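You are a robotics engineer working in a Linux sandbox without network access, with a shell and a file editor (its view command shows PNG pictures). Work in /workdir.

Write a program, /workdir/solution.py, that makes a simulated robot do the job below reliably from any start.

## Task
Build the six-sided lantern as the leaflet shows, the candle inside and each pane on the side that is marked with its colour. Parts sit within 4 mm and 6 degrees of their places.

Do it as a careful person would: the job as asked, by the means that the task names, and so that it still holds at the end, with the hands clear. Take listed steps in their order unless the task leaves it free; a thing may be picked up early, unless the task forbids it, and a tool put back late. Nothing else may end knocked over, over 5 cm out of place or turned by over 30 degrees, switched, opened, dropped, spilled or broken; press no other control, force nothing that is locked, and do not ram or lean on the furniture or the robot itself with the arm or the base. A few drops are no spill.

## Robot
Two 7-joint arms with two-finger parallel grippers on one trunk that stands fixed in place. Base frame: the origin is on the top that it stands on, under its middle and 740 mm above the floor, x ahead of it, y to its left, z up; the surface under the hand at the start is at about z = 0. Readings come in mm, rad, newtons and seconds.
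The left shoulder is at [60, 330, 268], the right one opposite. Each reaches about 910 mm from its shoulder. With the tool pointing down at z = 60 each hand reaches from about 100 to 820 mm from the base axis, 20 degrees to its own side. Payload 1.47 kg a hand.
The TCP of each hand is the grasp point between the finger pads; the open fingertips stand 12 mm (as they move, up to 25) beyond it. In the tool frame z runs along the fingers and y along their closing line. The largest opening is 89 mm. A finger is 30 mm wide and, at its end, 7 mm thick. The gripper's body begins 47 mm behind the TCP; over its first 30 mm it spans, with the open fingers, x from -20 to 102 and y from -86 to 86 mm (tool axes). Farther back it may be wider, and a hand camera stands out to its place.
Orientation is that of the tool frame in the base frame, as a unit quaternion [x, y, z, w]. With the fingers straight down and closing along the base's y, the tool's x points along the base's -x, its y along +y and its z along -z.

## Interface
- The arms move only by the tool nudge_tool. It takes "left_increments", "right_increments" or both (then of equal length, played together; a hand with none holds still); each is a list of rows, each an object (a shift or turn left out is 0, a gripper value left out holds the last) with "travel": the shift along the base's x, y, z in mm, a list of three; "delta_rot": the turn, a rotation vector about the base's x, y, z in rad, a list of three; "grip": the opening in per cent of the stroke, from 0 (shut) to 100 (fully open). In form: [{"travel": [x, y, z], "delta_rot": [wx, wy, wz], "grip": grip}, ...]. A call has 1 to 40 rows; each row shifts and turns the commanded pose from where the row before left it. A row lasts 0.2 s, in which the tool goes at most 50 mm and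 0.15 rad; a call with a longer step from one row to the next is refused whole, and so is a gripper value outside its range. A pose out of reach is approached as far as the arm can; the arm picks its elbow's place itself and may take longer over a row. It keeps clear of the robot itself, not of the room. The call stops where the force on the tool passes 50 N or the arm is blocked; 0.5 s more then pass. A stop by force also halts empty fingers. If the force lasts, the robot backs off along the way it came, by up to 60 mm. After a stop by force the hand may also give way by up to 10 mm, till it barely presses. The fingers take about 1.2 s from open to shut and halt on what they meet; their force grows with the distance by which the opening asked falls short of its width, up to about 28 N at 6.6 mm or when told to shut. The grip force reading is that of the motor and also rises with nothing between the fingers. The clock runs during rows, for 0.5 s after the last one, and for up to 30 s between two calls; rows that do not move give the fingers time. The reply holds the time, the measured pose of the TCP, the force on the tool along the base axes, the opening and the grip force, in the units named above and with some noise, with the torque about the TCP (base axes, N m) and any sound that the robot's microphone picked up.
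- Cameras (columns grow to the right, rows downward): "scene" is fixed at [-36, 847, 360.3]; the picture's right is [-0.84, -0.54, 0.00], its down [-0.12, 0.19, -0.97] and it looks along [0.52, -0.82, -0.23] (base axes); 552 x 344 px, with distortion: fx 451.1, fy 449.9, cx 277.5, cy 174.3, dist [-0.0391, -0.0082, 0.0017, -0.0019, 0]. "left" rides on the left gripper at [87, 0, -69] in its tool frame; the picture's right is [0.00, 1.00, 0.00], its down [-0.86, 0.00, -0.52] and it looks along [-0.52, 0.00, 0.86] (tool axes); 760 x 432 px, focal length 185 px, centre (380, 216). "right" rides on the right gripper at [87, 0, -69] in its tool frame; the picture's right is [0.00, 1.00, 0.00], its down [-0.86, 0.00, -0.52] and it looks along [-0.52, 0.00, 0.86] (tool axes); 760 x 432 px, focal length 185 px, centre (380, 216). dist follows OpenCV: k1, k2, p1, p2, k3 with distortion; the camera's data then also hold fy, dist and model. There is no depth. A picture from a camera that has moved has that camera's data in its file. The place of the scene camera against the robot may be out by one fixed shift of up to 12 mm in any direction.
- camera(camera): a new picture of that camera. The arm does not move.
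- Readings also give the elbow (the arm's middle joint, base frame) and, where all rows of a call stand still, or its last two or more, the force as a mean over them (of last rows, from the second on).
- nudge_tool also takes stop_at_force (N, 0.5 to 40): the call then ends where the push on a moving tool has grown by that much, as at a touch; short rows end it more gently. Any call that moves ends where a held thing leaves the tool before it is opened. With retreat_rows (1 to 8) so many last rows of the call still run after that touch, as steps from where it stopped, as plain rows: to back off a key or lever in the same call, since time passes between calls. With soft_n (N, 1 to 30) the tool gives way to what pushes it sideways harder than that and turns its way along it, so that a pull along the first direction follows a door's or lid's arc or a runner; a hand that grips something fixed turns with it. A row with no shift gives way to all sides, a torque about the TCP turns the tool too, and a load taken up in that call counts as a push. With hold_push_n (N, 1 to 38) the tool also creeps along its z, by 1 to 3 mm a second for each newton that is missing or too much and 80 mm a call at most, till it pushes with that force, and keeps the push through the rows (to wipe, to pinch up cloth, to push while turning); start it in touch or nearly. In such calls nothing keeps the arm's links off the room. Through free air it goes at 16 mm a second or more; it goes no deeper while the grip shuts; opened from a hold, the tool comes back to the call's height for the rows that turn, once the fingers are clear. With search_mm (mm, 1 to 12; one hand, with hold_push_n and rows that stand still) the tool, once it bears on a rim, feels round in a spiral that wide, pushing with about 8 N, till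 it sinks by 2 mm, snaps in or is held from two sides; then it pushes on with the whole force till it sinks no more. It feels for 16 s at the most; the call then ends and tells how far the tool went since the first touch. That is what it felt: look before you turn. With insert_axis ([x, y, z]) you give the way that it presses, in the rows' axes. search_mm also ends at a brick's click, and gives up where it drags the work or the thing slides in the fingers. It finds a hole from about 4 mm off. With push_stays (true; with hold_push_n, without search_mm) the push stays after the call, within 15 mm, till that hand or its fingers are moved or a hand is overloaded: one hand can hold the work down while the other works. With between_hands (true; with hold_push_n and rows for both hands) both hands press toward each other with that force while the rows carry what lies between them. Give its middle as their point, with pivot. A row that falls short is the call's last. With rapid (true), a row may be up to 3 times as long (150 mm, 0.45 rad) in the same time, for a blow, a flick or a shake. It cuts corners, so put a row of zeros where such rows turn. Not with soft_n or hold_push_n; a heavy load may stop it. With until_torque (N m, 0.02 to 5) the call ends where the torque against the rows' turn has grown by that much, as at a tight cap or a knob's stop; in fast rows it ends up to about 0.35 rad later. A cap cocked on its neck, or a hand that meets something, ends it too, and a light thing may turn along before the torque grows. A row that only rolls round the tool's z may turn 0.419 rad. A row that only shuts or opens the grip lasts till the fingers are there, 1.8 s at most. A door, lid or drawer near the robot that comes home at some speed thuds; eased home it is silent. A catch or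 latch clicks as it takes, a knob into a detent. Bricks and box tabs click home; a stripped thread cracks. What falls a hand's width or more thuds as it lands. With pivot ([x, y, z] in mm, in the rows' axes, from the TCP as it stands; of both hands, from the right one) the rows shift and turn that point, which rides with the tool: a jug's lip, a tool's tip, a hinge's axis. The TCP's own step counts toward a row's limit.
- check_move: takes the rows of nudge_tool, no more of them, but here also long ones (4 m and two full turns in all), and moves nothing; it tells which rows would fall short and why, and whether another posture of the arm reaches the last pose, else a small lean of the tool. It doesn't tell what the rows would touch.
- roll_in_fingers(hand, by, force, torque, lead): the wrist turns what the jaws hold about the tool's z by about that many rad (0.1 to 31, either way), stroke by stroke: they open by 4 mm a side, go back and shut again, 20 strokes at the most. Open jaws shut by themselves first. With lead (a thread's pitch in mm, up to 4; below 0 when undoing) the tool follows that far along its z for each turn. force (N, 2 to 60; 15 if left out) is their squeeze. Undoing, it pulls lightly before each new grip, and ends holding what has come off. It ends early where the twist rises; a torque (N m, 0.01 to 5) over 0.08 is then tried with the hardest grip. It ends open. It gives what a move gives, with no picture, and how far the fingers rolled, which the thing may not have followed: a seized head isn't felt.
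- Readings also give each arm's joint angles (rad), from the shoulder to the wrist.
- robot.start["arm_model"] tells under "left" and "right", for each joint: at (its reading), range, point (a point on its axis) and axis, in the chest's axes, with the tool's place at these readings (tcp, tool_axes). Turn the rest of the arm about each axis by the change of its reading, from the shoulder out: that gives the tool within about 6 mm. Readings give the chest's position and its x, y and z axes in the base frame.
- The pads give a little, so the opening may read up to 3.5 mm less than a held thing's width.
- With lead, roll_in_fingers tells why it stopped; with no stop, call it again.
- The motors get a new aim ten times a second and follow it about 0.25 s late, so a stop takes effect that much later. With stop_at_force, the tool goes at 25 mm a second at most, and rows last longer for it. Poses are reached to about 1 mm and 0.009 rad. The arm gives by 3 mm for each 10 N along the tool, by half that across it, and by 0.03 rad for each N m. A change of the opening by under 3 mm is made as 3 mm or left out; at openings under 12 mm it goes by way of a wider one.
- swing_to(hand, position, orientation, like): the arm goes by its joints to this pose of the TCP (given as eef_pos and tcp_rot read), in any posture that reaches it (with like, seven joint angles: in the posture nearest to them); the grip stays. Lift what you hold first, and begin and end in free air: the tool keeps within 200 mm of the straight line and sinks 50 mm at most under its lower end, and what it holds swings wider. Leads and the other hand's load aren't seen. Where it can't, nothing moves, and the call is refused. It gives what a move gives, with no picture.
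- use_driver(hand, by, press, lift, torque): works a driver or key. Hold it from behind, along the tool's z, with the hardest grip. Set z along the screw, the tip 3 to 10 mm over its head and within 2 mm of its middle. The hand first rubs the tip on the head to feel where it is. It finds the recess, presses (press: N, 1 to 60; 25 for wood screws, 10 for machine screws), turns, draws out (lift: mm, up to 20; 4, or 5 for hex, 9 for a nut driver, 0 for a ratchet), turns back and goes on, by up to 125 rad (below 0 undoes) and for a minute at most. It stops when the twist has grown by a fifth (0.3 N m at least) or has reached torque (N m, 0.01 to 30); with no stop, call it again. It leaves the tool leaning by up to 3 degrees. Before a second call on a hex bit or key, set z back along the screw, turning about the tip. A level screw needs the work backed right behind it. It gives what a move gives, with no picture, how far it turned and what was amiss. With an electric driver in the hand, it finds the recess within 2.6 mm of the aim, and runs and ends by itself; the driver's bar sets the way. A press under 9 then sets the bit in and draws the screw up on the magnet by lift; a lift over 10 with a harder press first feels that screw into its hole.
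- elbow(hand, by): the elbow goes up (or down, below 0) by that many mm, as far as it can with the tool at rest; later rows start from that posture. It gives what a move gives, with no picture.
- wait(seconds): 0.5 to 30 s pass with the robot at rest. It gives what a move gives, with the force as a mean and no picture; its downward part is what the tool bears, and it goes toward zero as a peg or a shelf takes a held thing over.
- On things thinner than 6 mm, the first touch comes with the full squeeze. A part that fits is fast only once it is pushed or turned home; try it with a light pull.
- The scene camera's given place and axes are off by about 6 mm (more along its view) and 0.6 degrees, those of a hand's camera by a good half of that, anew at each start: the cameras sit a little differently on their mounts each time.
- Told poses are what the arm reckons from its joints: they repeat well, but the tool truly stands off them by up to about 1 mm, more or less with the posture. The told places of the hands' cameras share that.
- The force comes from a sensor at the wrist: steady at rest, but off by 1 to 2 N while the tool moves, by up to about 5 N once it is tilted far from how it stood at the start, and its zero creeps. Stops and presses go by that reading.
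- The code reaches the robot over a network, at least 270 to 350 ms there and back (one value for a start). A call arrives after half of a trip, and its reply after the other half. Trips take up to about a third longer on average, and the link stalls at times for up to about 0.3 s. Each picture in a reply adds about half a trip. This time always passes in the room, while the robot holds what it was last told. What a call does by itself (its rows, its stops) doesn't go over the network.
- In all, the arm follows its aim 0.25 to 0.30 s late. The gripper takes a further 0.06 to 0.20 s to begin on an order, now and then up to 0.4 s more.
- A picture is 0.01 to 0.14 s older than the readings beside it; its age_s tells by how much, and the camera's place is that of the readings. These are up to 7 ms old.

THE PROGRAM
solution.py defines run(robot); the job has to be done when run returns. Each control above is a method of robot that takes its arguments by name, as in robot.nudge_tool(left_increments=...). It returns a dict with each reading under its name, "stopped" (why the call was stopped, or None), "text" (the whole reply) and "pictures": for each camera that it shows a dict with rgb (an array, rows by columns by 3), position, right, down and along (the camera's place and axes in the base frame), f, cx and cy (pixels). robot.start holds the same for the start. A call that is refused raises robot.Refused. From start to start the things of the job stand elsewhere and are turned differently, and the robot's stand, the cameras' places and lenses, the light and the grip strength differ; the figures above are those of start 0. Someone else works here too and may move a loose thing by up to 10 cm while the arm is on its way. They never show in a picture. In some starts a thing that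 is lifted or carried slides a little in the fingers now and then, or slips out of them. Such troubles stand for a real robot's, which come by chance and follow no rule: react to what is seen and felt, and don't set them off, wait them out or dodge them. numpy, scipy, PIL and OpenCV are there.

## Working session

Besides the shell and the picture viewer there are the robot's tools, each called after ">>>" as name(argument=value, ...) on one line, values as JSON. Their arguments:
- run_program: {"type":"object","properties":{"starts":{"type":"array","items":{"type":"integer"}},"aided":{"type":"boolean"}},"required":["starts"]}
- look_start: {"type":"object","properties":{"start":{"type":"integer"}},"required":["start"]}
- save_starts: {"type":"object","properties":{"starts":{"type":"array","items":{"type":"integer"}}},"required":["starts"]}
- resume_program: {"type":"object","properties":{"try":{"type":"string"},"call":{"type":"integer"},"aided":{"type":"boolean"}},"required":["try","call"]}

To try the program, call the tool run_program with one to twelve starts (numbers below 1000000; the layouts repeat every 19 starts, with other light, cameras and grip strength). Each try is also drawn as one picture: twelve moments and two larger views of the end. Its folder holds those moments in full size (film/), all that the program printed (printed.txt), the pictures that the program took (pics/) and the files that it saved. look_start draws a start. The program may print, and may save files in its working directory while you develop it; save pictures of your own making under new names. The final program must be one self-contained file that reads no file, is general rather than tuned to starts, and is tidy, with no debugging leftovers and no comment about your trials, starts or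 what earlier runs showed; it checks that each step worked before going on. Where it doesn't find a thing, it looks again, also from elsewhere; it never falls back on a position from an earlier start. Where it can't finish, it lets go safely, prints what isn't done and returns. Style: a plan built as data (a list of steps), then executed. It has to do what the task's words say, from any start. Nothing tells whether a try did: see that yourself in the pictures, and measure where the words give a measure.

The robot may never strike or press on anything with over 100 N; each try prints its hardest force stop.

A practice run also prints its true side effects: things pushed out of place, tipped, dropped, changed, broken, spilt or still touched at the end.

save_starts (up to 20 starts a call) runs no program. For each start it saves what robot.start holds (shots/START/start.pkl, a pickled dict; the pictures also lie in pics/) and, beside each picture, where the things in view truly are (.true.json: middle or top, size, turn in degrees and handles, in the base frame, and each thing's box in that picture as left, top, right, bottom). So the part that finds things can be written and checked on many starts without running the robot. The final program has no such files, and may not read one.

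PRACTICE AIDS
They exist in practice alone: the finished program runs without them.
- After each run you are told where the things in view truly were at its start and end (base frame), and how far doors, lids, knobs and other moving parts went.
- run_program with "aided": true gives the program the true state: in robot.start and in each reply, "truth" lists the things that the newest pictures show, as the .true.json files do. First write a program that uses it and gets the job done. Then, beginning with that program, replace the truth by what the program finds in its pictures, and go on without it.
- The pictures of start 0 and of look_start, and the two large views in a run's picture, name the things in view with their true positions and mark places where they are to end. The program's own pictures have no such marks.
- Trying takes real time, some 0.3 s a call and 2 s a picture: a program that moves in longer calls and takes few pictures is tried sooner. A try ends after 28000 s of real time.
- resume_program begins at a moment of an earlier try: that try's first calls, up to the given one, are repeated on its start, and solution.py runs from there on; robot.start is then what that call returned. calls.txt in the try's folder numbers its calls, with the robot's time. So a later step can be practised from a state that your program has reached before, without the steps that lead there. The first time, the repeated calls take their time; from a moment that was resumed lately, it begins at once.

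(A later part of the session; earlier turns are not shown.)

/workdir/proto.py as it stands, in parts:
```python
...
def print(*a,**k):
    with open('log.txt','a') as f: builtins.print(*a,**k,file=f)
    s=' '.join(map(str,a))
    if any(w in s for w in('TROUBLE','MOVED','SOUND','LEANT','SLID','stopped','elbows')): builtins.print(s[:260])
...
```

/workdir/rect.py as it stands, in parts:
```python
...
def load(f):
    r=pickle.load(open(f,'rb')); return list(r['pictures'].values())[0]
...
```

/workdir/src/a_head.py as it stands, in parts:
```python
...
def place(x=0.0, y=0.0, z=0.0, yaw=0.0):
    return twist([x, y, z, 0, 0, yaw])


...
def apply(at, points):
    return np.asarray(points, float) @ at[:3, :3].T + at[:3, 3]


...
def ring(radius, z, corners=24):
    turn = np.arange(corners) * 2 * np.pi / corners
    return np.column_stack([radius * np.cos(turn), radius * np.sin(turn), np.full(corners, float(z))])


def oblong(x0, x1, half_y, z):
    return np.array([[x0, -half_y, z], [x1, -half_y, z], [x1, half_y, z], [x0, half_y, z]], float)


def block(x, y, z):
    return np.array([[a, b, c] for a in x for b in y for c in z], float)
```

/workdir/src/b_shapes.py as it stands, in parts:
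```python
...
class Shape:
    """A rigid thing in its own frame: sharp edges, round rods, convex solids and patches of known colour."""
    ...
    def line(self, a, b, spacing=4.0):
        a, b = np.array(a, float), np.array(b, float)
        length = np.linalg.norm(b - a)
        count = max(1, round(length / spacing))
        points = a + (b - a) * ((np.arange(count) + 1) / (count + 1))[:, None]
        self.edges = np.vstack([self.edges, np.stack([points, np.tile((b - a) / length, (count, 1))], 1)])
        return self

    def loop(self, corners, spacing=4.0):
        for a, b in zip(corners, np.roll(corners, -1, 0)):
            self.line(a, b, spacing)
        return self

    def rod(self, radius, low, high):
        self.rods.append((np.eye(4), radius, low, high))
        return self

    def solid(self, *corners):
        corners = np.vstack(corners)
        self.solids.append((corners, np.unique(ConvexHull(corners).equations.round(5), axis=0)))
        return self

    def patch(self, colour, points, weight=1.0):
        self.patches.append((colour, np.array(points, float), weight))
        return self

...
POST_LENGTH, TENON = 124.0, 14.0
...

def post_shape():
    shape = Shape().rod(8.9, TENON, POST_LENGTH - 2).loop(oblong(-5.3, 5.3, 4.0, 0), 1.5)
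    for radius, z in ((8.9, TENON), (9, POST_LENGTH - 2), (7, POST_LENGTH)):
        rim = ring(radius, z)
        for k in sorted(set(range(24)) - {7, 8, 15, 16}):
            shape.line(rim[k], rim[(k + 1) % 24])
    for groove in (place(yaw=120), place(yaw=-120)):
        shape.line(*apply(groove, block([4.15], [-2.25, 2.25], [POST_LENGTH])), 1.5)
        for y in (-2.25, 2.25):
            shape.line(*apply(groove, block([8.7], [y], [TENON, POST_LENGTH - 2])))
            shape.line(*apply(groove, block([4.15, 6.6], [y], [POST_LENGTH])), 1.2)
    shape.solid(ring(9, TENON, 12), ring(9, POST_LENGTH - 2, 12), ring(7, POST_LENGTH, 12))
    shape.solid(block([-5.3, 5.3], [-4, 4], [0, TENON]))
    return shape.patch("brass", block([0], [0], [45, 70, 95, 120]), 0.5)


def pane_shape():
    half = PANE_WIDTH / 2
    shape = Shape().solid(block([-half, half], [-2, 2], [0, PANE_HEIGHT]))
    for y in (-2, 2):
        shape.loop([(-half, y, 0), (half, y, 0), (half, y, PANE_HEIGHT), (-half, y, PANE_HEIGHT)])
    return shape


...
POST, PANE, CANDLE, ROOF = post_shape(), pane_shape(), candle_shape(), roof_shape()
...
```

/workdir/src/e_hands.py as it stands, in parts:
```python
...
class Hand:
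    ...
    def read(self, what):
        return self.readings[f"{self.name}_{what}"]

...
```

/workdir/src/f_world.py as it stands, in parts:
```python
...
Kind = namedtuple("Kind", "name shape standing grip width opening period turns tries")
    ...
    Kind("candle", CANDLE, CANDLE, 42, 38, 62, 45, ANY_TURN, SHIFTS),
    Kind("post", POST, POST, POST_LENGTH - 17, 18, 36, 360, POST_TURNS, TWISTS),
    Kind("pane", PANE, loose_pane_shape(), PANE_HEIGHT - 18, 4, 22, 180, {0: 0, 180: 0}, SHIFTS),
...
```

```bash
cd /workdir; cat proto.py; echo ------; cat dev.py; echo -----; cat t14.py; echo ----; cat mkexp.py; echo ----; cat exp.py
```

```text
import pickle
LOG=[]
import builtins
def print(*a,**k):
    with open('log.txt','a') as f: builtins.print(*a,**k,file=f)
    s=' '.join(map(str,a))
    if any(w in s for w in('TROUBLE','MOVED','SOUND','LEANT','SLID','stopped','elbows')): builtins.print(s[:260])
class Spy:
    def __init__(s,robot): s.r=robot; s.start=robot.start; s.Refused=robot.Refused; s.n=0; s.last=robot.start; s.tag=''
    def __getattr__(s,name):
        def call(**kw):
            r=getattr(s.r,name)(**kw); s.n+=1
            if name=='camera':
                h=kw['camera']; p=dict(r['pictures'][h])
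                pickle.dump(dict(p=p,hand=h,read={k:v for k,v in s.last.items() if k not in('pictures','text','truth')},truth=r.get('truth'),tag=s.tag,mount=s.H[h].mount),open(f'p{s.n:03d}.pkl','wb'))
                s.truth=r.get('truth')
            elif name=='check_move': 
                if r.get('would fall short'): print('   check',r['text'][:250])
            else:
                s.last=r
                if r['stopped'] and 'as was asked' not in r['stopped']: print(f'   [{s.n}] stopped',r['stopped'][:90])
                if 'sound' in r['text'] or 'heard' in r['text']: print('   SOUND',[l for l in r['text'].split('\n') if 'sound' in l or 'heard' in l])
                if 'leant' in r['text']: print('   LEANT',s.n)
                LOG.append(r['left_elbow']+r['right_elbow'])
            return r
        return call
def ps(at): return '%.2f %.2f %.2f yaw %.2f'%(*at[:3,3],yaw_of(at))
def run(robot):
    np.set_printoptions(precision=2,suppress=True,linewidth=200)
    robot=Spy(robot); rd=dict(robot.start)
    H={n:Hand(robot,n,rd) for n in('left','right')}; L,R=H['left'],H['right']; robot.H=H; L.elbow_room=400
    PARK={'left':tool_at([420,450,330],200),'right':tool_at([460,-260,330],190)}
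    T=list(robot.start['truth']); W={}
    def park(h):
        if 'plinth' in W: PARK['right']=tool_at([440,min(-260,W['plinth'][1,3]-350),330],185)
        if gap(h.at,PARK[h.name])>10: h.swing(PARK[h.name],h.posture([PARK[h.name]]))
    for h,g in((R,PARK['right']),(L,tool_at([450,180,330],180)),(L,PARK['left']),(R,tool_at([450,-50,330],180))):
        h.swing(g,h.posture([g])); robot.tag='survey'; h.look(); T+=robot.truth
    def true(name):
        t=[t for t in T if t['name']==name][-1]; return place(*t['centre'][:2],0,t['yaw'])
    def mean(name):
        c={tuple(t['centre']):t for t in T if name in t['name'] and 'holder' not in t['name']}
        return place(*np.mean([k[:2] for k in c],0),0,list(c.values())[0]['yaw'])
    W=dict(plinth=true('lantern plinth'),posts=mean('post'),panes=mean('pane'),candle=true('flameless votive'),roof=true('lantern roof'))
    inside=dict(plinth=[],posts=[(POST,s) for s in POST_SLOTS],panes=[(GL,s) for s in PANE_SLOTS],candle=[],roof=[])
    base=dict(plinth=PLINTH,posts=POST_HOLDER,panes=PANE_HOLDER,candle=CANDLE,roof=ROOF)
    def shape(n):
        s=Shape().add(base[n],np.eye(4))
        for a,b in inside[n]: s.add(a,b)
        return s
    def others(n,held=None):
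        s=Shape()
        for k in W:
            if k!=n: s.add(shape(k),W[k])
        if held: s.add(*held)
        return s
    def see(h,n,tag,held=None):
        robot.tag=tag; v=h.look(); o=others(n,held and (held[0],v.tool@held[1])); s=shape(n)
        name=dict(plinth='lantern plinth',candle='flameless votive',roof='lantern roof',posts='post holder',panes='pane holder')[n]
        for t in robot.truth:
            if t['name']==name and np.hypot(*(W[n][:2,3]-t['centre'][:2]))>5: print('MOVED',name,t['centre']); W[n]=place(*t['centre'][:2],0,t['yaw'])
        fr=np.array([20,20,0,0,0,20.*(n!='candle')])
        f=fit([v],s,snap([v],s,W[n],o,fr*.25),o,fr); W[n]=f.at
        tag!='pick_hi' and print(f'  [{robot.n}] {tag} {n} {ps(f.at)} share {f.share:.2f} of {f.count}'); return v
    for h,o in((R,L),(L,R)):
        park(o); vs=[]
        for i,(w,z) in enumerate(((100,260),(100,170),(0,170),(-100,170))):
            hd=h.polar(W['plinth'])[1]+180+w*(-h.side)
            g=tool_at(W['plinth'][:3,3]+30*place(yaw=hd)[:3,0],hd,z)
            if i==0: h.swing(at_height(g,280),h.posture([at_height(g,280)]))
            else: h.follow(h.arc(h.at,g))
            robot.tag='calib'; vs.append(h.look())
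        f=fit(vs,PLINTH,W['plinth'],others('plinth'),mount_freedom=np.array([3,3,3,.6,.6,.6]),reaches=(6,4,2.5,1.5,1,1))
        h.mount=vs[0].mount; W['plinth']=f.at; print('calib',h.name,untwist(h.mount),ps(f.at),f.share)
    def choose(src,dst,turns,depth,order):
        for h in order:
            park(H['left' if h is R else 'right'])
            for tilt in ((0,) if h.polar(src)[0]>225 else (-10,-20) if h.polar(src)[0]>170 else (-20,-30)):
                c=[]
                for t in turns:
                    g=tool_at([0,0,depth],t)@twist([0,0,0,0,tilt,0])
                    for d in dst:
                        a,b=src@g,d@g
                        if tilt and abs(h.wrist(a))>50: continue
                        c.append((max(abs(h.wrist(a)),abs(h.wrist(b))),g,d,a,b))
                c.sort(key=lambda x:x[0])
                for cost,g,d,a,b in c[:3]:
                    if cost>135: break
                    ua=at_height(a,TRAVEL_HEIGHT); path=[ua]+straight(ua,a,40)+[ua]+h.route(ua,b,step=60,turn=20)
                    q=h.posture(path)
                    if q is None: print('   no posture',round(cost)); continue
                    try: h.swing(ua,q)
                    except Trouble as e: print('   ',e); continue
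                    if h.can_follow(path):
                        print(' chose',h.name,round(heading_of(g)),'tilt',tilt,'r',round(h.polar(src)[0]),round(h.wrist(a)),round(h.wrist(b)),'dq',abs(q-h.read('joint angles')).max().round(2)); return h,g,d
        raise Trouble('no way')
    def carry(n,*a):
        for attempt in range(3):
            old=dict(W),list(inside[n])
            try: return carry1(n,*a)
            except Trouble as e:
                if 'left the tool' not in str(e) and 'dropped' not in str(e): raise
                h=cur[0]; print('TROUBLE slip',n,robot.n,robot.tag,h.at[:3,3]); robot.wait(seconds=1); robot.tag='slipped'; h.grip(60); h.glide(raised(h.at,max(5,280-h.at[2,3]))); h.look()
                key=dict(candle='votive',roof='roof',posts='post',panes='pane')[n]; src=old[0][n]@a[1]
                c=[t for t in robot.truth if t['name'].endswith(key)]
                t=min(c,key=lambda t:np.hypot(*(src[:2,3]-t['centre'][:2]))-1000*(t['tilt']>8)); print('TROUBLE now',t,'from',src[:3,3])
                if t['tilt']>8 or (n in('posts','panes') and np.hypot(*(src[:2,3]-t['centre'][:2]))>6): raise
                W[n]=old[0][n]; inside[n]=old[1]
    cur=[None]
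    def carry1(n,part,local,dsts,turns,depth,opening,mouth,order):
        h,g,d=choose(W[n]@local,[W['plinth']@d for d in dsts],turns,depth,order); d=inverse(W['plinth'])@d; cur[0]=h
        h.glide(at_height(W[n]@local@g,max(200,(local@g)[2,3]+70)),opening); see(h,n,'pick_hi')
        h.glide(raised(W[n]@local@g,48 if n!='candle' else 55)); see(h,n,'pick_mid')
        h.glide(W[n]@local@g,step=12); h.settle(W[n]@local@g)
        w=h.grip(0); robot.tag='gripped'; v=h.look(); held=inverse(v.tool)@W[n]@local
        print('  grip',w,h.read('gripper_force'),h.read('ft_force'),untwist(held@g))
        held=inverse(g); held[:3,3]+=(inverse(v.tool)@W[n]@local@g)[:3,3]*[1,0,1]
        if n in('candle','roof'): del W[n]
        else: inside[n]=[x for x in inside[n] if x[1] is not local]
        st=h.shift([0,0,25],5)
        if st: raise Trouble(st)
        goal=lambda:W['plinth']@d@inverse(held)
        def slide():
            key=dict(candle='votive',roof='roof',posts='post',panes='pane')[n]
            t=min((t for t in robot.truth if t['name'].endswith(key)),key=lambda t:np.linalg.norm(h.at[:3,3]-t['centre']-[0,0,30]),default=None)
            if t is None: print('   NOT SEEN'); return
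            c=apply(inverse(h.at@held),t['centre']); dz=t['size'][2]/2-c[2]
            print('   true in hand',c,'tilt',t['tilt'],'dyaw',round(wrap(t['yaw']-yaw_of(h.at@held),180),1),'slide',round(dz,1),'op',h.read('opening'))
            if np.linalg.norm(c[:2])>15 or dz>40: raise Trouble('dropped %s'%t)
            if abs(dz)>2 or t['tilt']>2 or np.linalg.norm(c[:2])>4: print('SLID',robot.n,n,c,t['tilt'],round(dz,1))
            if abs(dz)>1.5: held[:]=held@place(z=-dz)
        if n=='roof':
            h.travel(at_height(goal(),265)@place(0,120,0)); see(h,'plinth','aside',(part,held)); slide(); h.glide(raised(goal(),mouth+10))
            robot.tag='place_roof'; h.look(); slide()
        else:
            h.travel(at_height(goal(),TRAVEL_HEIGHT)); see(h,'plinth','place_hi',(part,held)); slide()
            h.glide(raised(goal(),mouth+12)); see(h,'plinth','place_mid',(part,held)); slide()
        for dx,dy in((0,0),(0,1),(0,-1),(1,0),(-1,0)):
            h.settle(raised(goal(),mouth+3)@place(dx,dy)); print('  aim miss',untwist(inverse(h.at)@goal()),end='')
            st=h.shift([0,0,-12],1.5,stop_at_force=4)
            if not st: st=h.shift([0,0,-(mouth-9+3)],1.5 if mouth<20 else 4,stop_at_force=4)
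            short=h.at[2,3]-goal()[2,3]
            print('  short',round(short,2),'F',h.read('ft_force'),h.read('moment'),'miss',untwist(inverse(h.at)@goal()))
            if short<3: break
            robot.tag='stuck'; h.look()
            h.shift([0,0,mouth+3-short],5)
        else: raise Trouble('stuck')
        h.grip(opening); h.shift([0,0,50],10); inside['plinth'].append((GL if part is PANE else part,d))
        h.glide(raised(h.at,15)); see(h,'plinth','after')
    try:
        near=lambda at:sorted(H.values(),key=lambda h:h.polar(at)[0])
        print('CANDLE'); 
        ca=W['candle']; ob=np.vstack([apply(W['posts'],[s[:3,3] for s in POST_SLOTS]),apply(W['panes'],[s[:3,3] for s in PANE_SLOTS]),[[60,330,0],[60,-330,0],[0,0,0],[max(ca[0,3]+70,490),ca[1,3],0]]])[:,:2]
        def clear(t):
            p=apply(ca@tool_at([0,0,0],t),[(0,75,0),(0,-75,0),(95,0,0),(-20,0,0),(50,0,0),(0,40,0),(0,-40,0)])[:,:2]; return np.linalg.norm(p[:,None]-ob,axis=2).min()
        ts=sorted(range(0,360,15),key=lambda t:-clear(t)); ts=[t for t in ts if clear(t)>min(55,clear(ts[0])-5)]
        carry('candle',CANDLE,np.eye(4),[place(0,0,RECESS_FLOOR,a) for a in range(0,360,45)],ts,42,62,DECK-RECESS_FLOOR,near(ca))
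        for k in sorted(range(6),key=lambda k:L.polar(W['posts']@POST_SLOTS[k])[0]):
            print('POST',k); carry('posts',POST,POST_SLOTS[k],[s for s in SOCKETS if not any(p is POST and gap(s,d)<5 for p,d in inside['plinth'])],[-90,-60,-120,0,90,120,60,180],POST_LENGTH-17,36,TENON,[L,R])
        slots=dict(orange=[0,5],green=[1,2],blue=[3,4])
        for k in (2,1,0,5,4,3):
            c=SIDE_COLOURS[k]; print('PANE',k,c)
            carry('panes',PANE,PANE_SLOTS[slots[c].pop(0)],[SIDES[k],SIDES[k]@place(yaw=180)],[0,180],PANE_HEIGHT-18,22,POST_TOP-DECK,[R,L])
        print('ROOF'); carry('roof',ROOF,np.eye(4),[place(0,0,POST_TOP-ROOF_SKIRT,a) for a in range(0,360,60)],[t for t in range(0,360,15) if 60<abs(wrap(t+yaw_of(W['roof'])))<100],95,45,ROOF_SKIRT,[L,R])
        park(L); park(R)
    except Trouble as e:
        print('TROUBLE',robot.n,robot.tag,e); builtins.print(robot.last['text'],file=open('last.txt','w')); robot.wait(seconds=2); robot.tag='trouble'
        for h in (L,R): h.look(); print(robot.truth)
GL=Shape().solid(block([-25.5,25.5],[-2,2],[0,16]),block([-25.5,25.5],[-5,5],[108]))
------
import pickle,glob,sys,os,json
for f in sorted(glob.glob('/workdir/src/[a-y]_*.py')): exec(compile(open(f).read(),f,'exec'))
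np.set_printoptions(precision=2,suppress=True,linewidth=200)
def pose_str(at): return '%.2f %.2f %.2f yaw %.2f lean %.2f'%(*at[:3,3],yaw_of(at),lean_of(at))
def draw(view,items,others=None,k=2,grip=False):
    m=cv2.resize(view.rgb[...,::-1].astype(np.uint8),None,fx=k,fy=k,interpolation=cv2.INTER_CUBIC)
    for shape,at in items:
        p,_=shape.outline(apply(inverse(at),view.camera[:3,3])); p=apply(at,p)
        ok=view.shows(p,Shape().add(shape,at),others or Shape())
        for q in view.pixels(p[ok]): cv2.circle(m,tuple(np.rint(((q+.5)*k-.5)*4).astype(int).tolist()),2,(255,255,0),-1,cv2.LINE_AA,2)
    if grip:
        for c,_ in view.gripper.solids[2:]:
            cv2.polylines(m,[cv2.convexHull(np.rint(view.pixels(c)*k).astype(np.int32))],True,(0,0,255))
    return m
def crop(view,m,pts,k,size=(500,400)):
    q=view.pixels(np.atleast_2d(pts)).mean(0)*k
    return cv2.getRectSubPix(m,size,(float(round(q[0]))+.5,float(round(q[1]))+.5))
def tile(ims,n,name='/workdir/v.png'):
    ims=list(ims)
    while len(ims)%n: ims.append(ims[0]*0)
    cv2.imwrite(name,np.vstack([np.hstack(ims[i:i+n]) for i in range(0,len(ims),n)]))
def LV(run,n,mount=None):
    r=pickle.load(open(glob.glob(f'/workdir/runs/{run:03d}_*/p{n:03d}.pkl')[0],'rb'))
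    v=View(r['p'],r.get('mount',np.eye(4)) if mount is None else twist(mount),r['read'][r['hand']+'_opening']); v.rec=r; return v
def ortho(v,at,hw,hh,s):
    j,i=np.meshgrid(np.arange(-hw,hw,s),np.arange(hh,-hh,-s))
    q=v.pixels(apply(at,np.stack([j,i,0*j],-1))).astype(np.float32)
    return cv2.remap(v.rgb[...,::-1].astype(np.uint8),q[...,0],q[...,1],cv2.INTER_CUBIC)
def LP(path,mount=None):
    r=pickle.load(open(path,'rb'))
    v=View(r['p'],r.get('mount',np.eye(4)) if mount is None else twist(mount),r['read'][r['hand']+'_opening']); v.rec=r; v.path=path; return v
def LS(run,s,n): return LP(f'/workdir/runs/{run:03d}_start{s}/p{n:03d}.pkl')
def tags(run,s):
    return [(int(f[-7:-4]),pickle.load(open(f,'rb'))['tag']) for f in sorted(glob.glob(f'/workdir/runs/{run:03d}_start{s}/p*.pkl'))]
def truth_of(d):
    T=[]
    for f in sorted(glob.glob(d+'/p*.pkl'))[:12]: T+=pickle.load(open(f,'rb'))['truth']
    def g(n):
        c=[place(*t['centre'][:2],0,t['yaw']) for t in T if t['name']==n]
        if c: return c[0]
        key=n.split()[0]
        c={tuple(t['centre']):t for t in T if t['name'].endswith(key)}
        return place(*np.mean([k[:2] for k in c],0),0,list(c.values())[0]['yaw'])
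    return {k:g(n) for k,n in dict(plinth='lantern plinth',posts='post holder',panes='pane holder',candle='flameless votive',roof='lantern roof').items()}
def dirs():
    D={}
    for d in sorted(glob.glob('/workdir/runs/01[45]_start*')): D[int(d.split('start')[-1])]=d
    return [D[k] for k in sorted(D)]
def surveys(d): return [LP(f) for f in sorted(glob.glob(d+'/p*.pkl'))[:4]]
def twelve(d):
    F=sorted(glob.glob(d+'/p*.pkl')); M={}
    for f in F[12:]:
        r=pickle.load(open(f,'rb')); M[r['hand']]=r['mount']
        if len(M)==2: break
    V=[LP(f) for f in F[:12]]
    for v in V: v.mount=M.get(v.rec['hand'],v.mount)
    return V
PLINTH=plinth_shape()
-----
exec(open('dev.py').read())
import time
for d in dirs()[int(sys.argv[1])::2]:
    W=truth_of(d); V=twelve(d); out=d[-7:]; t=time.time(); T=Table()
    f=T.search(surveys(d),T.plinth,together=1); out+=' raw %.0f %.2f'%(gap(f.at,W['plinth']),f.share) if f else ' rawNONE'
    for th,k in zip(T.things,('plinth','roof','posts','panes','candle')):
        f=T.search(V,th)
        if not f: out+=f' | {k} NONE'; continue
        th.at=f.at; out+=' | %s %.1f %.1f s%.2f'%(k[:3],gap(f.at,W[k]),wrap(yaw_of(f.at)-yaw_of(W[k]),th.period or 1),f.share)
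    old=two_of_each; M=[]
    def two_of_each(v):
        o=sorted(v[range(6),o].sum() for o in set(permutations([0,0,1,1,2,2]))); M.append(o[-1]-o[-2]); return old(v)
    ok=T.read_colours(V); two_of_each=old
    tr=lambda at,lst,base:''.join(c[0] for c in [lst[min(range(6),key=lambda k:gap(at@base[k],p))] for p in [W[w]@b for b in base]])
    w='plinth'; a=tr(T.plinth.at,T.marks,SIDES); w='panes'; b=tr(T.things[3].at,[p.colour or '?' for p in T.spare('pane')],PANE_SLOTS)
    print(out,a,b,np.round(M,2),'%.0fs'%(time.time()-t),flush=True)
----
import pickle,glob,sys
st=pickle.load(open(f'/workdir/shots/{sys.argv[1]}/start.pkl','rb'))
src=''.join(open(f).read() for f in sorted(glob.glob('/workdir/src/[a-e]_*.py')))
open('/workdir/solution.py','w').write(src+'ARM=%r\n'%st['arm_model']+open('/workdir/exp.py').read())
----
def hold(v,S,held):
    s=Shape().add(S,held); at=snap([v],s,[v.tool@place(z=d) for d in range(-8,20,4)],Shape(),[0,1.5,2,0,0,0])
    f=fit([v],s,at,Shape(),np.array([1,1,3,.3,.1,.1]),reaches=(1.5,1,1))
    return inverse(v.tool)@f.at@held
def run(robot):
    np.set_printoptions(precision=1,suppress=True,linewidth=200)
    robot.start['arm_model']=ARM; rd=dict(robot.start); robot.start.setdefault('chest position',[0,0,268])
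    rd.update(robot.wait(seconds=0.5))
    h=Hand(robot,'left',rd); h.mount=twist([1.427, 2.908, 1.744, -0.159, -0.171, -0.239])
    P=place(259.5,-0.4,0,85.1); v=h.look()
    k=min(SOCKETS,key=lambda s:gap(P@s,h.at)); turn=round(wrap(heading_of(h.at)-yaw_of(P@k))/30)*30
    held=inverse(tool_at([0,0,107],turn)); print('turn',turn,lean_of(h.at)); held0=held
    modes={'s4':dict(stop_at_force=4),'s10':dict(stop_at_force=10),'soft5':dict(stop_at_force=5,soft_n=1),'soft10':dict(stop_at_force=10,soft_n=1)}
    for dx,dy,yaw in((0,0,0),(1,0,0),(-1,0,0),(1.6,0,0),(-1.6,0,0),(0,1,0),(0,-1,0),(0,1.6,0),(0,-1.6,0),(2.3,0,0),(0,0,2),(0,0,-2),(0,0,3),(0,0,-3),(0,0,4.5)):
        out=f'{dx} {dy} {yaw}:'
        for name,opt in modes.items():
            v=h.look(); o=Shape().add(POST,v.tool@held).add(CANDLE,P@place(z=8))
            f=fit([v],PLINTH,snap([v],PLINTH,[P],o,ON_TABLE*.25),o); moved=untwist(inverse(P)@f.at); P=f.at; held=hold(v,POST,held0)
            if np.abs(moved).max()>.6: out+=f' [moved {moved[[0,1,5]]}]'
            goal=P@k@place(yaw=yaw)@inverse(held)@place(dx,dy); t=rd['time_s']
            h.settle(raised(goal,TENON+3),0.2)
            st=h.shift([0,0,-20],1.5,**opt)
            m=untwist(inverse(P@k)@h.at@held); out+=f' | {name} {m[2]:.1f}'
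            h.shift([0,0,TENON+12-m[2]],4); h.glide(raised(P@k@inverse(held),TENON+12))
        print(out,held[:3,3])
```

View /workdir/start0/pics/000_scene.png

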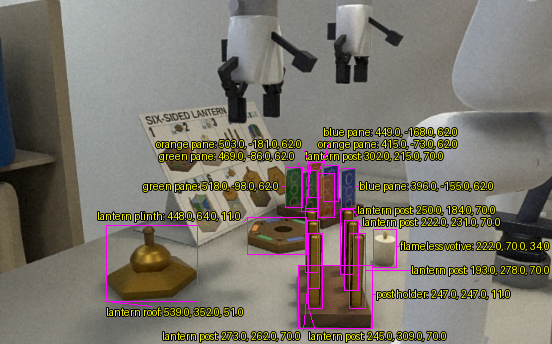

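```bash
cd /workdir; cat rect.py | head -40; ls runs | head -50; ls runs/000*/ runs/001*/ | head -60
```

```text
import pickle,numpy as np,cv2,sys
def load(f):
    r=pickle.load(open(f,'rb')); return list(r['pictures'].values())[0]
def proj(p,X):
    d=np.asarray(X,float)-p['position']
    z=d@p['along']; return np.stack([p['cx']+p['f']*(d@p['right'])/z,p['cy']+p['f']*(d@p['down'])/z],-1)
def warp(p,o,u,v,w,h):
    j,i=np.meshgrid(np.arange(w),np.arange(h))
    X=np.array(o)+j[...,None]*np.array(u)+i[...,None]*np.array(v)
    q=proj(p,X).astype(np.float32)
    return cv2.remap(p['rgb'][...,::-1].copy(),q[...,0],q[...,1],cv2.INTER_CUBIC)
002_start8
003_start8
004_start8
005_start0
006_start0
007_start0
008_start8
009_start8
010_start8
011_start8
012_start8
013_start8
014_start1
014_start2
014_start3
014_start4
014_start5
014_start6
015_start10
015_start11
015_start12
015_start13
015_start14
015_start15
015_start16
015_start17
015_start3
015_start6
015_start7
015_start9
016_start9
017_start14ls: cannot access 'runs/000*/': No such file or directory
ls: cannot access 'runs/001*/': No such file or directory
```

```bash
cd /workdir; ls runs/002_start8 runs/003_start8 runs/004_start8 | head -70; ls pics | head; python3 -c "
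import cv2
m=cv2.imread('start0/pics/000_scene.png'); print(m.shape)
"
```

```text
runs/002_start8:
calls.txt
film
film.png
leaf_hi0.pkl
leaf_hi1.pkl
leaf_hi2.pkl
leaf_lo0.pkl
leaf_lo1.pkl
leaf_lo2.pkl
panes0.pkl
panes1.pkl
pics
plinth0.pkl
plinth1.pkl
posts0.pkl
posts1.pkl
printed.txt
roof0.pkl
solution.py

runs/003_start8:
calls.txt
film
film.png
pane_grip.pkl
pane_hi.pkl
pane_lift.pkl
pane_lo.pkl
pane_side0.pkl
pane_side1.pkl
pics
plinth0.pkl
plinth1.pkl
plinth2.pkl
plinth3.pkl
plinth4.pkl
post_grip.pkl
post_hi.pkl
post_lift.pkl
post_lift2.pkl
post_lo.pkl
post_mid.pkl
post_side0.pkl
post_side1.pkl
printed.txt
roof_grip.pkl
roof_hi.pkl
roof_lift.pkl
roof_lo.pkl
roof_side0.pkl
roof_side1.pkl
solution.py

runs/004_start8:
calls.txt
film
film.png
pics
printed.txt
solution.py
(344, 552, 3)
```

```bash
cd /workdir; python3 -c "
import pickle,cv2,numpy as np
ims=[]
for n in ('leaf_lo0','leaf_lo1','leaf_lo2'):
    r=pickle.load(open(f'runs/002_start8/{n}.pkl','rb')); p=list(r['pictures'].values())[0]
    ims.append(np.asarray(p['rgb'])[...,::-1])
cv2.imwrite('v.png',cv2.resize(ims[1][:330,130:630],None,fx=3,fy=3,interpolation=cv2.INTER_CUBIC))
"
```

```text
(no output)
```

View /workdir/v.png

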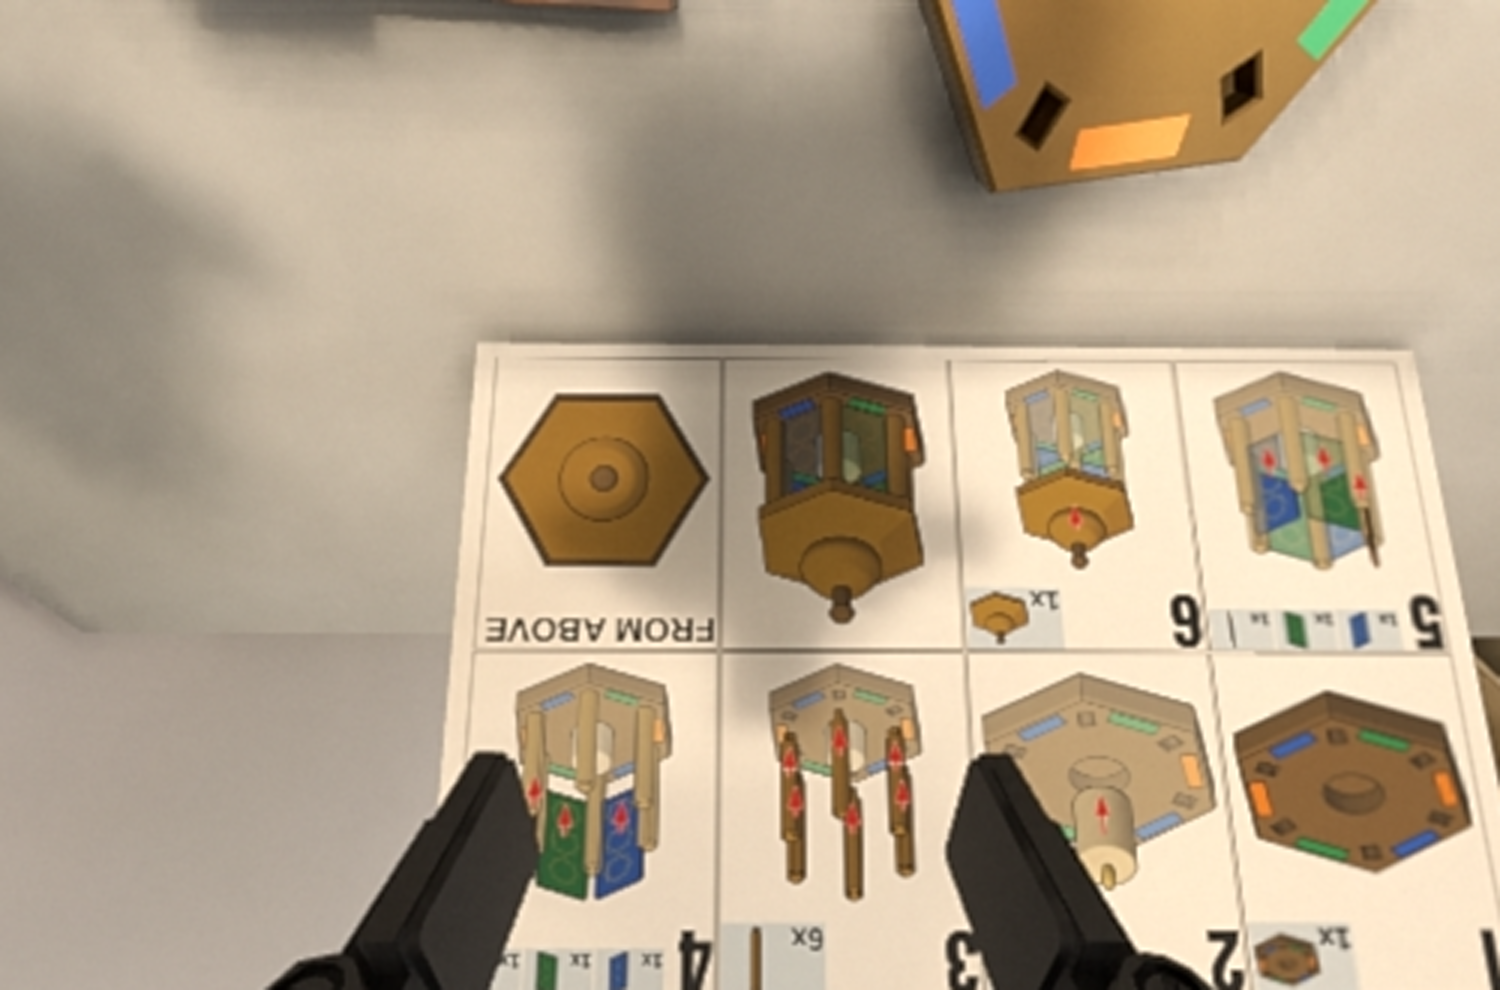

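```bash
cd /workdir; for d in runs/015_start1[0-3] ; do grep -E "^(CANDLE|POST|PANE|ROOF)|  grip|short" $d/log.txt | cut -c1-150 | awk 'NR<=6 || NR>21' | head -30; done | head -70; grep -h -A3 "TROUBLE slip" runs/01[45]*/log.txt | cut -c1-300; grep -h "stopped" runs/01[45]*/log.txt | cut -c1-200 | sort | uniq -c | head -20
```

```text
CANDLE
  grip 38.0 27.9 [0.1, 0.0, 0.0] [-0.72 -0.46 -0.35  0.1   0.49 -0.01]
  aim miss [ 0.56 -0.3  16.83 -0.29  0.37 -0.05]  short -0.27 F [0.0, 0.3, 0.0] [-0.03, -0.03, 0.0] miss [ 0.02 -0.4  -0.27 -0.24  0.27 -0.05]
POST 4
  grip 17.6 27.6 [-0.2, -0.2, 0.1] [ 0.16 -0.05 -0.91  0.29 -0.12  0.09]
  aim miss [ 5.64 -0.23 16.46 -0.17 -0.05 -0.05]  short -0.4 F [0.0, 0.0, 0.4] [0.02, 0.01, 0.0] miss [-1.02 -0.66 -0.05 -0.17 -0.05 -0.05]
CANDLE
  grip 37.6 28.1 [0.3, -0.2, 0.5] [ 0.54 -0.27  0.18 -0.1   0.12 -0.08]
  aim miss [-0.06  0.14 17.4   0.1  -0.06  0.08]  short 12.4 F [0.0, 0.6, 0.1] [-0.06, 0.06, 0.0] miss [ 0.08 -0.12 12.4   0.1  -0.06  0.08]
  aim miss [-0.24 -1.26 17.41  0.1  -0.06  0.08]  short 12.02 F [0.6, 0.3, -0.3] [0.04, 0.05, 0.0] miss [ 0.1  -0.8  12.02 -0.06 -0.1   0.08]
  aim miss [ 0.02  1.34 17.43  0.1  -0.06 -0.08]  short 12.63 F [-0.7, 0.3, -0.1] [0.0, 0.04, -0.01] miss [ 0.34  1.18 12.63  0.1  -0.06 -0.08]
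  aim miss [-0.95  0.01 16.56  0.1  -0.06 -0.08]  short 12.96 F [-0.1, 0.2, -0.1] [0.02, 0.01, -0.01] miss [-0.63 -0.16 12.96  0.1  -0.06 -0.08]
  aim miss [ 0.33  0.76 16.79  0.11  0.01 -0.12]  short -0.21 F [-0.3, 0.4, 0.5] [-0.01, 0.0, 0.0] miss [-0.34  0.13 -0.21  0.    0.   -0.12]
POST 0
  grip 17.6 27.5 [-0.1, 0.0, -0.4] [-0.29  0.73  0.41 -0.21  0.27 -0.2 ]
  aim miss [-0.   -0.55 17.42 -0.44 -0.17  0.06]  short 0.61 F [-0.3, 0.3, 0.0] [-0.01, -0.01, -0.01] miss [ 0.35  0.22  0.61 -0.44 -0.17  0.06]
PANE 2 blue
  grip 4.0 25.9 [-1.3, -0.4, -0.1] [0.27 0.03 0.31 0.24 0.01 0.15]
  aim miss [  0.02  -0.16 113.03   0.17  -0.2    0.16]  short -0.57 F [-0.3, -0.4, 0.5] [0.0, -0.04, -0.01] miss [ 0.47  0.1  -0.57  0.11 -0.05  0.05]
PANE 1 green
  grip 4.0 25.4 [-0.4, 0.0, 0.2] [-0.43  0.03 -0.31 -0.06  0.13  0.14]
  aim miss [  0.51   0.05 112.97   0.02   0.16  -0.05]  short -0.02 F [-0.4, -0.2, 0.7] [0.03, -0.04, -0.01] miss [-0.5  -0.11 -0.02  0.02  0.16 -0.21
PANE 0 orange
  grip 4.0 25.4 [-0.5, -0.5, -0.2] [ 0.27  0.24 -1.01  0.03  0.12  0.07]
  aim miss [ -0.16   0.02 112.78   0.01  -0.11   0.08]  short -0.02 F [-0.1, 0.3, 0.1] [-0.02, 0.02, 0.0] miss [-0.72 -0.55 -0.02  0.    0.    0.08]
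PANE 5 blue
  grip 4.0 26.0 [-0.7, -0.1, -0.3] [-0.13  0.2  -0.47 -0.07  0.22  0.05]
  aim miss [ -0.2   -0.34 113.35   0.11  -0.05  -0.05]  short -0.25 F [-0.4, -1.2, 0.4] [-0.01, -0.03, 0.01] miss [ 0.74 -0.3  -0.25  0.11 -0.05 -0.15
PANE 4 green
  grip 4.0 25.9 [-0.6, 0.0, 0.0] [-0.74  0.27 -0.15  0.02 -0.1  -0.02]
  aim miss [ -0.66  -0.18 113.56   0.07  -0.09  -0.19]  short 0.26 F [-0.4, 0.0, 0.2] [0.03, -0.07, -0.02] miss [-0.37 -0.39  0.26  0.    0.   -0.28]
PANE 3 orange
  grip 4.0 25.8 [-0.9, -0.2, 0.0] [ 0.51  0.27  0.88  0.05 -0.01  0.24]
  aim miss [ -0.37  -0.05 113.08   0.     0.    -0.  ]  short 0.08 F [-0.3, -1.4, 0.4] [-0.06, -0.1, -0.04] miss [-0.1   0.11  0.08  0.24 -0.09 -0.11]
ROOF
  grip 20.5 28.3 [-0.1, 0.0, -0.1] [ 0.6   0.21 -1.44 -0.11  0.31  0.32]
CANDLE
  grip 37.8 27.8 [0.0, 0.1, 0.3] [-0.14  0.23 -0.19  0.18  0.13  0.22]
  aim miss [ 0.06 -0.22 16.62  0.01  0.26 -0.01]  short 12.82 F [0.2, -0.1, 0.0] [0.0, 0.02, -0.01] miss [-0.32 -0.22 12.82  0.01  0.26 -0.01]
  aim miss [-0.14 -1.2  16.93  0.16  0.3  -0.11]  short 12.13 F [0.1, 0.0, -0.3] [-0.02, 0.01, -0.01] miss [ 0.07 -0.29 12.13  0.16  0.3  -0.11]
  aim miss [ 0.81  0.79 17.66 -0.3   0.16 -0.11]  short 11.87 F [0.1, -0.1, -0.5] [0.0, 0.01, -0.01] miss [ 0.33  0.19 11.87 -0.3   0.16 -0.11]
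  aim miss [-1.23 -0.22 17.21  0.1  -0.05  0.14]  short 12.82 F [0.1, 0.3, -0.2] [0.01, 0.03, -0.01] miss [-0.92 -0.13 12.81  0.1  -0.05  0.14]
CANDLE
  grip 38.0 21.1 [0.1, -0.1, 0.4] [-0.21 -0.41 -0.72 -0.1   0.05  0.09]
  aim miss [ 0.04  0.12 17.51 -0.11 -0.04 -0.05]  short -0.19 F [0.3, 0.0, 0.2] [0.0, 0.04, 0.01] miss [-0.67  0.04 -0.19 -0.11 -0.04 -0.05]
POST 5
  grip 17.9 20.8 [-0.2, 0.1, 0.2] [ 0.28  0.37 -0.36  0.07 -0.2  -0.22]
  aim miss [ 6.07  0.12 16.22  0.07 -0.1   0.06]  short 0.31 F [-0.3, -0.1, 0.4] [-0.03, -0.07, 0.03] miss [-0.38  0.29  0.47  0.07 -0.1   0.06]
PANE 2 blue
  grip 4.0 19.1 [0.5, -0.1, 0.9] [ 0.16  0.24  0.22 -0.1   0.35 -0.37]
  aim miss [ -0.17  -1.01 113.26   0.2   -0.47   0.08]  short 0.86 F [0.7, 0.1, 1.1] [0.04, 0.11, 0.01] miss [ 0.19  0.37  0.86  0.08 -0.47  0.08]
PANE 1 green
  grip 4.0 18.6 [0.6, -0.2, 0.5] [ 0.41 -0.01  0.2  -0.06  0.33 -0.01]
  aim miss [  0.53  -0.53 112.94   0.13   0.19  -0.34]  short -0.56 F [0.8, -0.5, 1.1] [0.06, 0.14, 0.03] miss [-0.09 -0.48 -0.56  0.13  0.19 -0.34]
PANE 0 orange
  grip 4.0 18.4 [0.8, -0.2, 0.5] [-0.29 -0.28 -0.73 -0.21 -0.02 -0.26]
  aim miss [  0.24  -0.91 112.75   0.05  -0.1    0.2 ]  short 0.15 F [0.8, -0.2, 1.5] [0.12, 0.15, 0.01] miss [-0.34 -0.2   0.15  0.05 -0.1   0.2 ]
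PANE 5 blue
  grip 4.0 18.7 [1.5, -0.6, 0.7] [ 0.23 -0.11 -0.3  -0.35  0.13 -0.18]
  aim miss [  0.88   0.26 112.89   0.02   0.34   0.19]  short 0.29 F [1.1, -0.6, 1.0] [0.1, 0.1, 0.02] miss [0.08 0.83 0.29 0.02 0.23 0.19]
PANE 4 green
  grip 4.0 18.9 [0.9, -0.4, 0.6] [-0.09  0.08 -0.91  0.02  0.13  0.02]
  aim miss [ -0.02   0.36 113.03  -0.35   0.1    0.31]  short 0.23 F [0.8, -0.8, 1.4] [0.07, 0.13, 0.02] miss [-0.49  0.1   0.23  0.22 -0.29  0.31]
PANE 3 orange
  grip 4.0 18.2 [1.1, -0.7, 0.4] [ 0.39 -0.25 -0.33 -0.01  0.05  0.04]
  aim miss [ -0.01  -0.1  112.96   0.1    0.05  -0.12]  short 0.26 F [0.9, -0.4, 1.0] [0.12, 0.1, 0.01] miss [-0.92  0.37  0.26  0.1   0.05 -0.12]
ROOF
  grip 20.4 20.7 [-0.5, -0.5, 0.5] [-0.61  0.43 -0.19 -0.34 -0.19  0.1 ]
  aim miss [ 0.17 -0.13 13.29  0.31  0.1   0.04]  short 0.09 F [-0.5, -0.1, -1.1] [0.02, -0.07, -0.01] miss [-0.52 -0.17  0.09  0.05  0.1   0.04]
TROUBLE slip posts 95 gripped [194.92 330.38 261.92]
TROUBLE now {'name': 'lantern post', 'centre': [194.0, 330.0, 70.0], 'size': [18.0, 18.0, 124.0], 'yaw': -104.0, 'tilt': 0, 'foot_top_z': [8.0, 132.0]} from [195.38 330.68   8.  ]
 chose left -60 tilt -20 r 135 15 9 dq 0.01
  [105] pick_mid posts 209.39 269.63 0.00 yaw -104.79 share 0.80 of 555
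--
TROUBLE slip panes 274 gripped [ 366.09 -263.46  275.44]
TROUBLE now {'name': 'green pane', 'centre': [377.0, -273.0, 66.0], 'size': [51.0, 4.0, 108.0], 'yaw': -63.0, 'tilt': 15, 'foot_top_z': [7.0, 125.0]} from [ 366.04 -263.42    8.  ]
TROUBLE 278 slipped the right arm did not get there (stopped in row 5 (right hand): the held thing left the tool; the commanded pose is now the measured one)
[{'name': 'lantern plinth', 'centre': [416.0, -73.0, 11.0], 'size': [164.0, 142.0, 22.0], 'yaw': 37.0, 'tilt': 0, 'foot_top_z': [0.0, 22.0]}, {'name': 'lantern post', 'centre': [368.0, -109.0, 70.0], 'size': [18.0, 18.0, 124.0], 'yaw': -142.0, 'tilt': 0, 'foot_top_z': [8.0, 132.0]}, {'name': 'lanter
      1    [185] stopped stopped in row 6 (left hand): the held thing left the tool; the commanded pose is now the 
      1    [274] stopped stopped in row 5 (right hand): the held thing left the tool; the commanded pose is now the
      1    [95] stopped stopped in row 4 (left hand): the held thing left the tool; the commanded pose is now the 
      1 TROUBLE 185 gripped the left arm did not get there (stopped in row 6 (left hand): the held thing left the tool; the commanded pose is now the measured one)
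      1 TROUBLE 278 slipped the right arm did not get there (stopped in row 5 (right hand): the held thing left the tool; the commanded pose is now the measured one)
      1 stopped in row 6 (left hand): the held thing left the tool; the commanded pose is now the measured one
```

```bash
cd /workdir; python3 - <<'E'
import re
p='src/b_shapes.py'; s=open(p).read()
old=s[s.index('def post_shape():'):s.index('def pane_shape():')]
new='''def plain_post_shape():
    shape = Shape().rod(8.9, TENON, POST_LENGTH - 2)
    shape.solid(ring(9, TENON, 12), ring(9, POST_LENGTH - 2, 12), ring(7, POST_LENGTH, 12))
    return shape.patch("brass", block([0], [0], [45, 70, 95, 120]), 0.5)


def post_shape():
    """A post from close by, with its tenon and its two grooves."""
    shape = plain_post_shape().loop(oblong(-5.3, 5.3, 4.0, 0), 1.5).solid(block([-5.3, 5.3], [-4, 4], [0, TENON]))
    for radius, z in ((8.9, TENON), (9, POST_LENGTH - 2), (7, POST_LENGTH)):
        rim = ring(radius, z)
        for k in sorted(set(range(24)) - {7, 8, 15, 16}):
            shape.line(rim[k], rim[(k + 1) % 24])
    for groove in (place(yaw=120), place(yaw=-120)):
        shape.line(*apply(groove, block([4.15], [-2.25, 2.25], [POST_LENGTH])), 1.5)
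        for y in (-2.25, 2.25):
            shape.line(*apply(groove, block([8.7], [y], [TENON, POST_LENGTH - 2])))
            shape.line(*apply(groove, block([4.15, 6.6], [y], [POST_LENGTH])), 1.2)
    return shape


'''
s=s.replace(old,new); open(p,'w').write(s)
p='src/f_world.py'; s=open(p).read()
s=s.replace('Kind("post", POST, POST,','Kind("post", POST, plain_post_shape().loop(ring(9, POST_LENGTH - 1.8)),'); open(p,'w').write(s)
E
(python3 t14.py 0 > o1.txt &) ; python3 t14.py 1 > o2.txt; sleep 8; cat o1.txt o2.txt
```

```text
_start1 raw 3 0.89 | pli 0.6 0.3 s0.85 | roo 1.9 0.8 s0.94 | pos 1.6 -0.3 s0.81 | pan 0.8 -0.2 s0.90 | can 0.4 -0.0 s0.77 ogbogb oggbbo [1.33 1.27] 11s
_start3 raw 5 0.88 | pli 1.0 -0.0 s0.89 | roo 0.8 -0.7 s0.87 | pos 0.5 -0.3 s0.87 | pan 2.3 0.4 s0.92 | can 1.1 0.0 s0.83 ogbogb oggbbo [1.06 1.25] 11s
_start5 raw 6 0.91 | pli 1.4 -0.1 s0.80 | roo 1.5 -0.1 s0.92 | pos 1.3 -0.1 s0.89 | pan 0.4 -0.5 s0.80 | can 1.0 0.0 s0.72 ogbogb oggbbo [1.32 1.27] 10s
_start7 raw 6 0.85 | pli 2.0 0.4 s0.86 | roo 2.6 0.4 s0.67 | pos 3.2 0.4 s0.88 | pan 1.1 0.5 s0.82 | can 3.1 0.0 s0.81 ogbogb oggbbo [1.44 1.31] 10s
start10 raw 4 0.84 | pli 1.3 -0.4 s0.77 | roo 3.2 -1.1 s0.93 | pos 3.4 -1.0 s0.86 | pan 2.3 -0.8 s0.90 | can 2.6 0.0 s0.84 ogbogb oggbbo [1.4  1.11] 9s
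start12 raw 4 0.90 | pli 1.0 0.7 s0.80 | roo 2.0 -0.0 s0.66 | pos 1.7 0.5 s0.91 | pan 3.1 0.4 s0.82 | can 1.1 0.0 s0.84 ogbogb oggbbo [1.48 1.  ] 10s
start14 raw 1 0.94 | pli 1.0 0.4 s0.88 | roo 0.9 0.2 s0.92 | pos 0.9 -0.1 s0.89 | pan 1.2 -0.5 s0.91 | can 1.4 0.0 s0.75 ogbogb oggbbo [1.33 1.2 ] 10s
start16 raw 4 0.91 | pli 1.1 0.3 s0.88 | roo 0.5 -0.0 s0.91 | pos 0.9 0.4 s0.90 | pan 2.0 -0.1 s0.89 | can 0.8 0.0 s0.88 ogbogb oggbbo [1.32 1.11] 11s
_start2 raw 4 0.93 | pli 1.2 -0.4 s0.94 | roo 0.8 0.2 s0.96 | pos 1.1 -0.3 s0.89 | pan 1.4 0.4 s0.96 | can 0.8 0.0 s0.93 ogbogb oggbbo [1.49 1.17] 11s
_start4 raw 5 0.91 | pli 0.6 0.4 s0.84 | roo 0.5 -0.3 s0.78 | pos 0.6 -0.1 s0.79 | pan 1.4 -0.1 s0.86 | can 1.4 0.0 s0.66 ogbogb oggbbo [1.08 0.86] 11s
_start6 raw 7 0.93 | pli 1.6 -0.1 s0.80 | roo 1.7 -0.5 s0.87 | pos 1.7 0.3 s0.82 | pan 1.6 0.0 s0.80 | can 2.2 0.0 s0.79 ogbogb oggbbo [1.08 0.57] 11s
_start9 raw 2 0.94 | pli 1.3 0.0 s0.82 | roo 0.9 -0.3 s0.86 | pos 0.8 0.3 s0.84 | pan 1.8 -0.0 s0.87 | can 3.0 0.0 s0.74 ogbogb oggbbo [1.3  1.04] 11s
start11 raw 5 0.95 | pli 1.1 0.1 s0.83 | roo 1.0 -0.4 s0.80 | pos 1.8 0.7 s0.77 | pan 0.4 0.1 s0.89 | can 1.6 0.0 s0.82 ogbogb oggbbo [1.29 1.18] 10s
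start13 raw 4 0.91 | pli 1.5 -0.1 s0.88 | roo 2.1 -0.0 s0.87 | pos 2.1 -0.2 s0.76 | pan 1.4 -0.4 s0.90 | can 3.3 0.0 s0.76 ogbogb oggbbo [1.38 1.31] 10s
start15 raw 6 0.87 | pli 0.4 -0.0 s0.84 | roo 0.9 -0.2 s0.79 | pos 1.0 0.1 s0.85 | pan 1.0 0.1 s0.91 | can 0.9 0.0 s0.85 ogbogb oggbbo [1.13 1.39] 10s
start17 raw 5 0.91 | pli 0.6 -0.1 s0.79 | roo 2.2 -0.0 s0.82 | pos 0.8 -0.1 s0.86 | pan 2.7 0.3 s0.90 | can 1.8 -0.0 s0.77 ogbogb oggbbo [1.25 0.9 ] 10s
```

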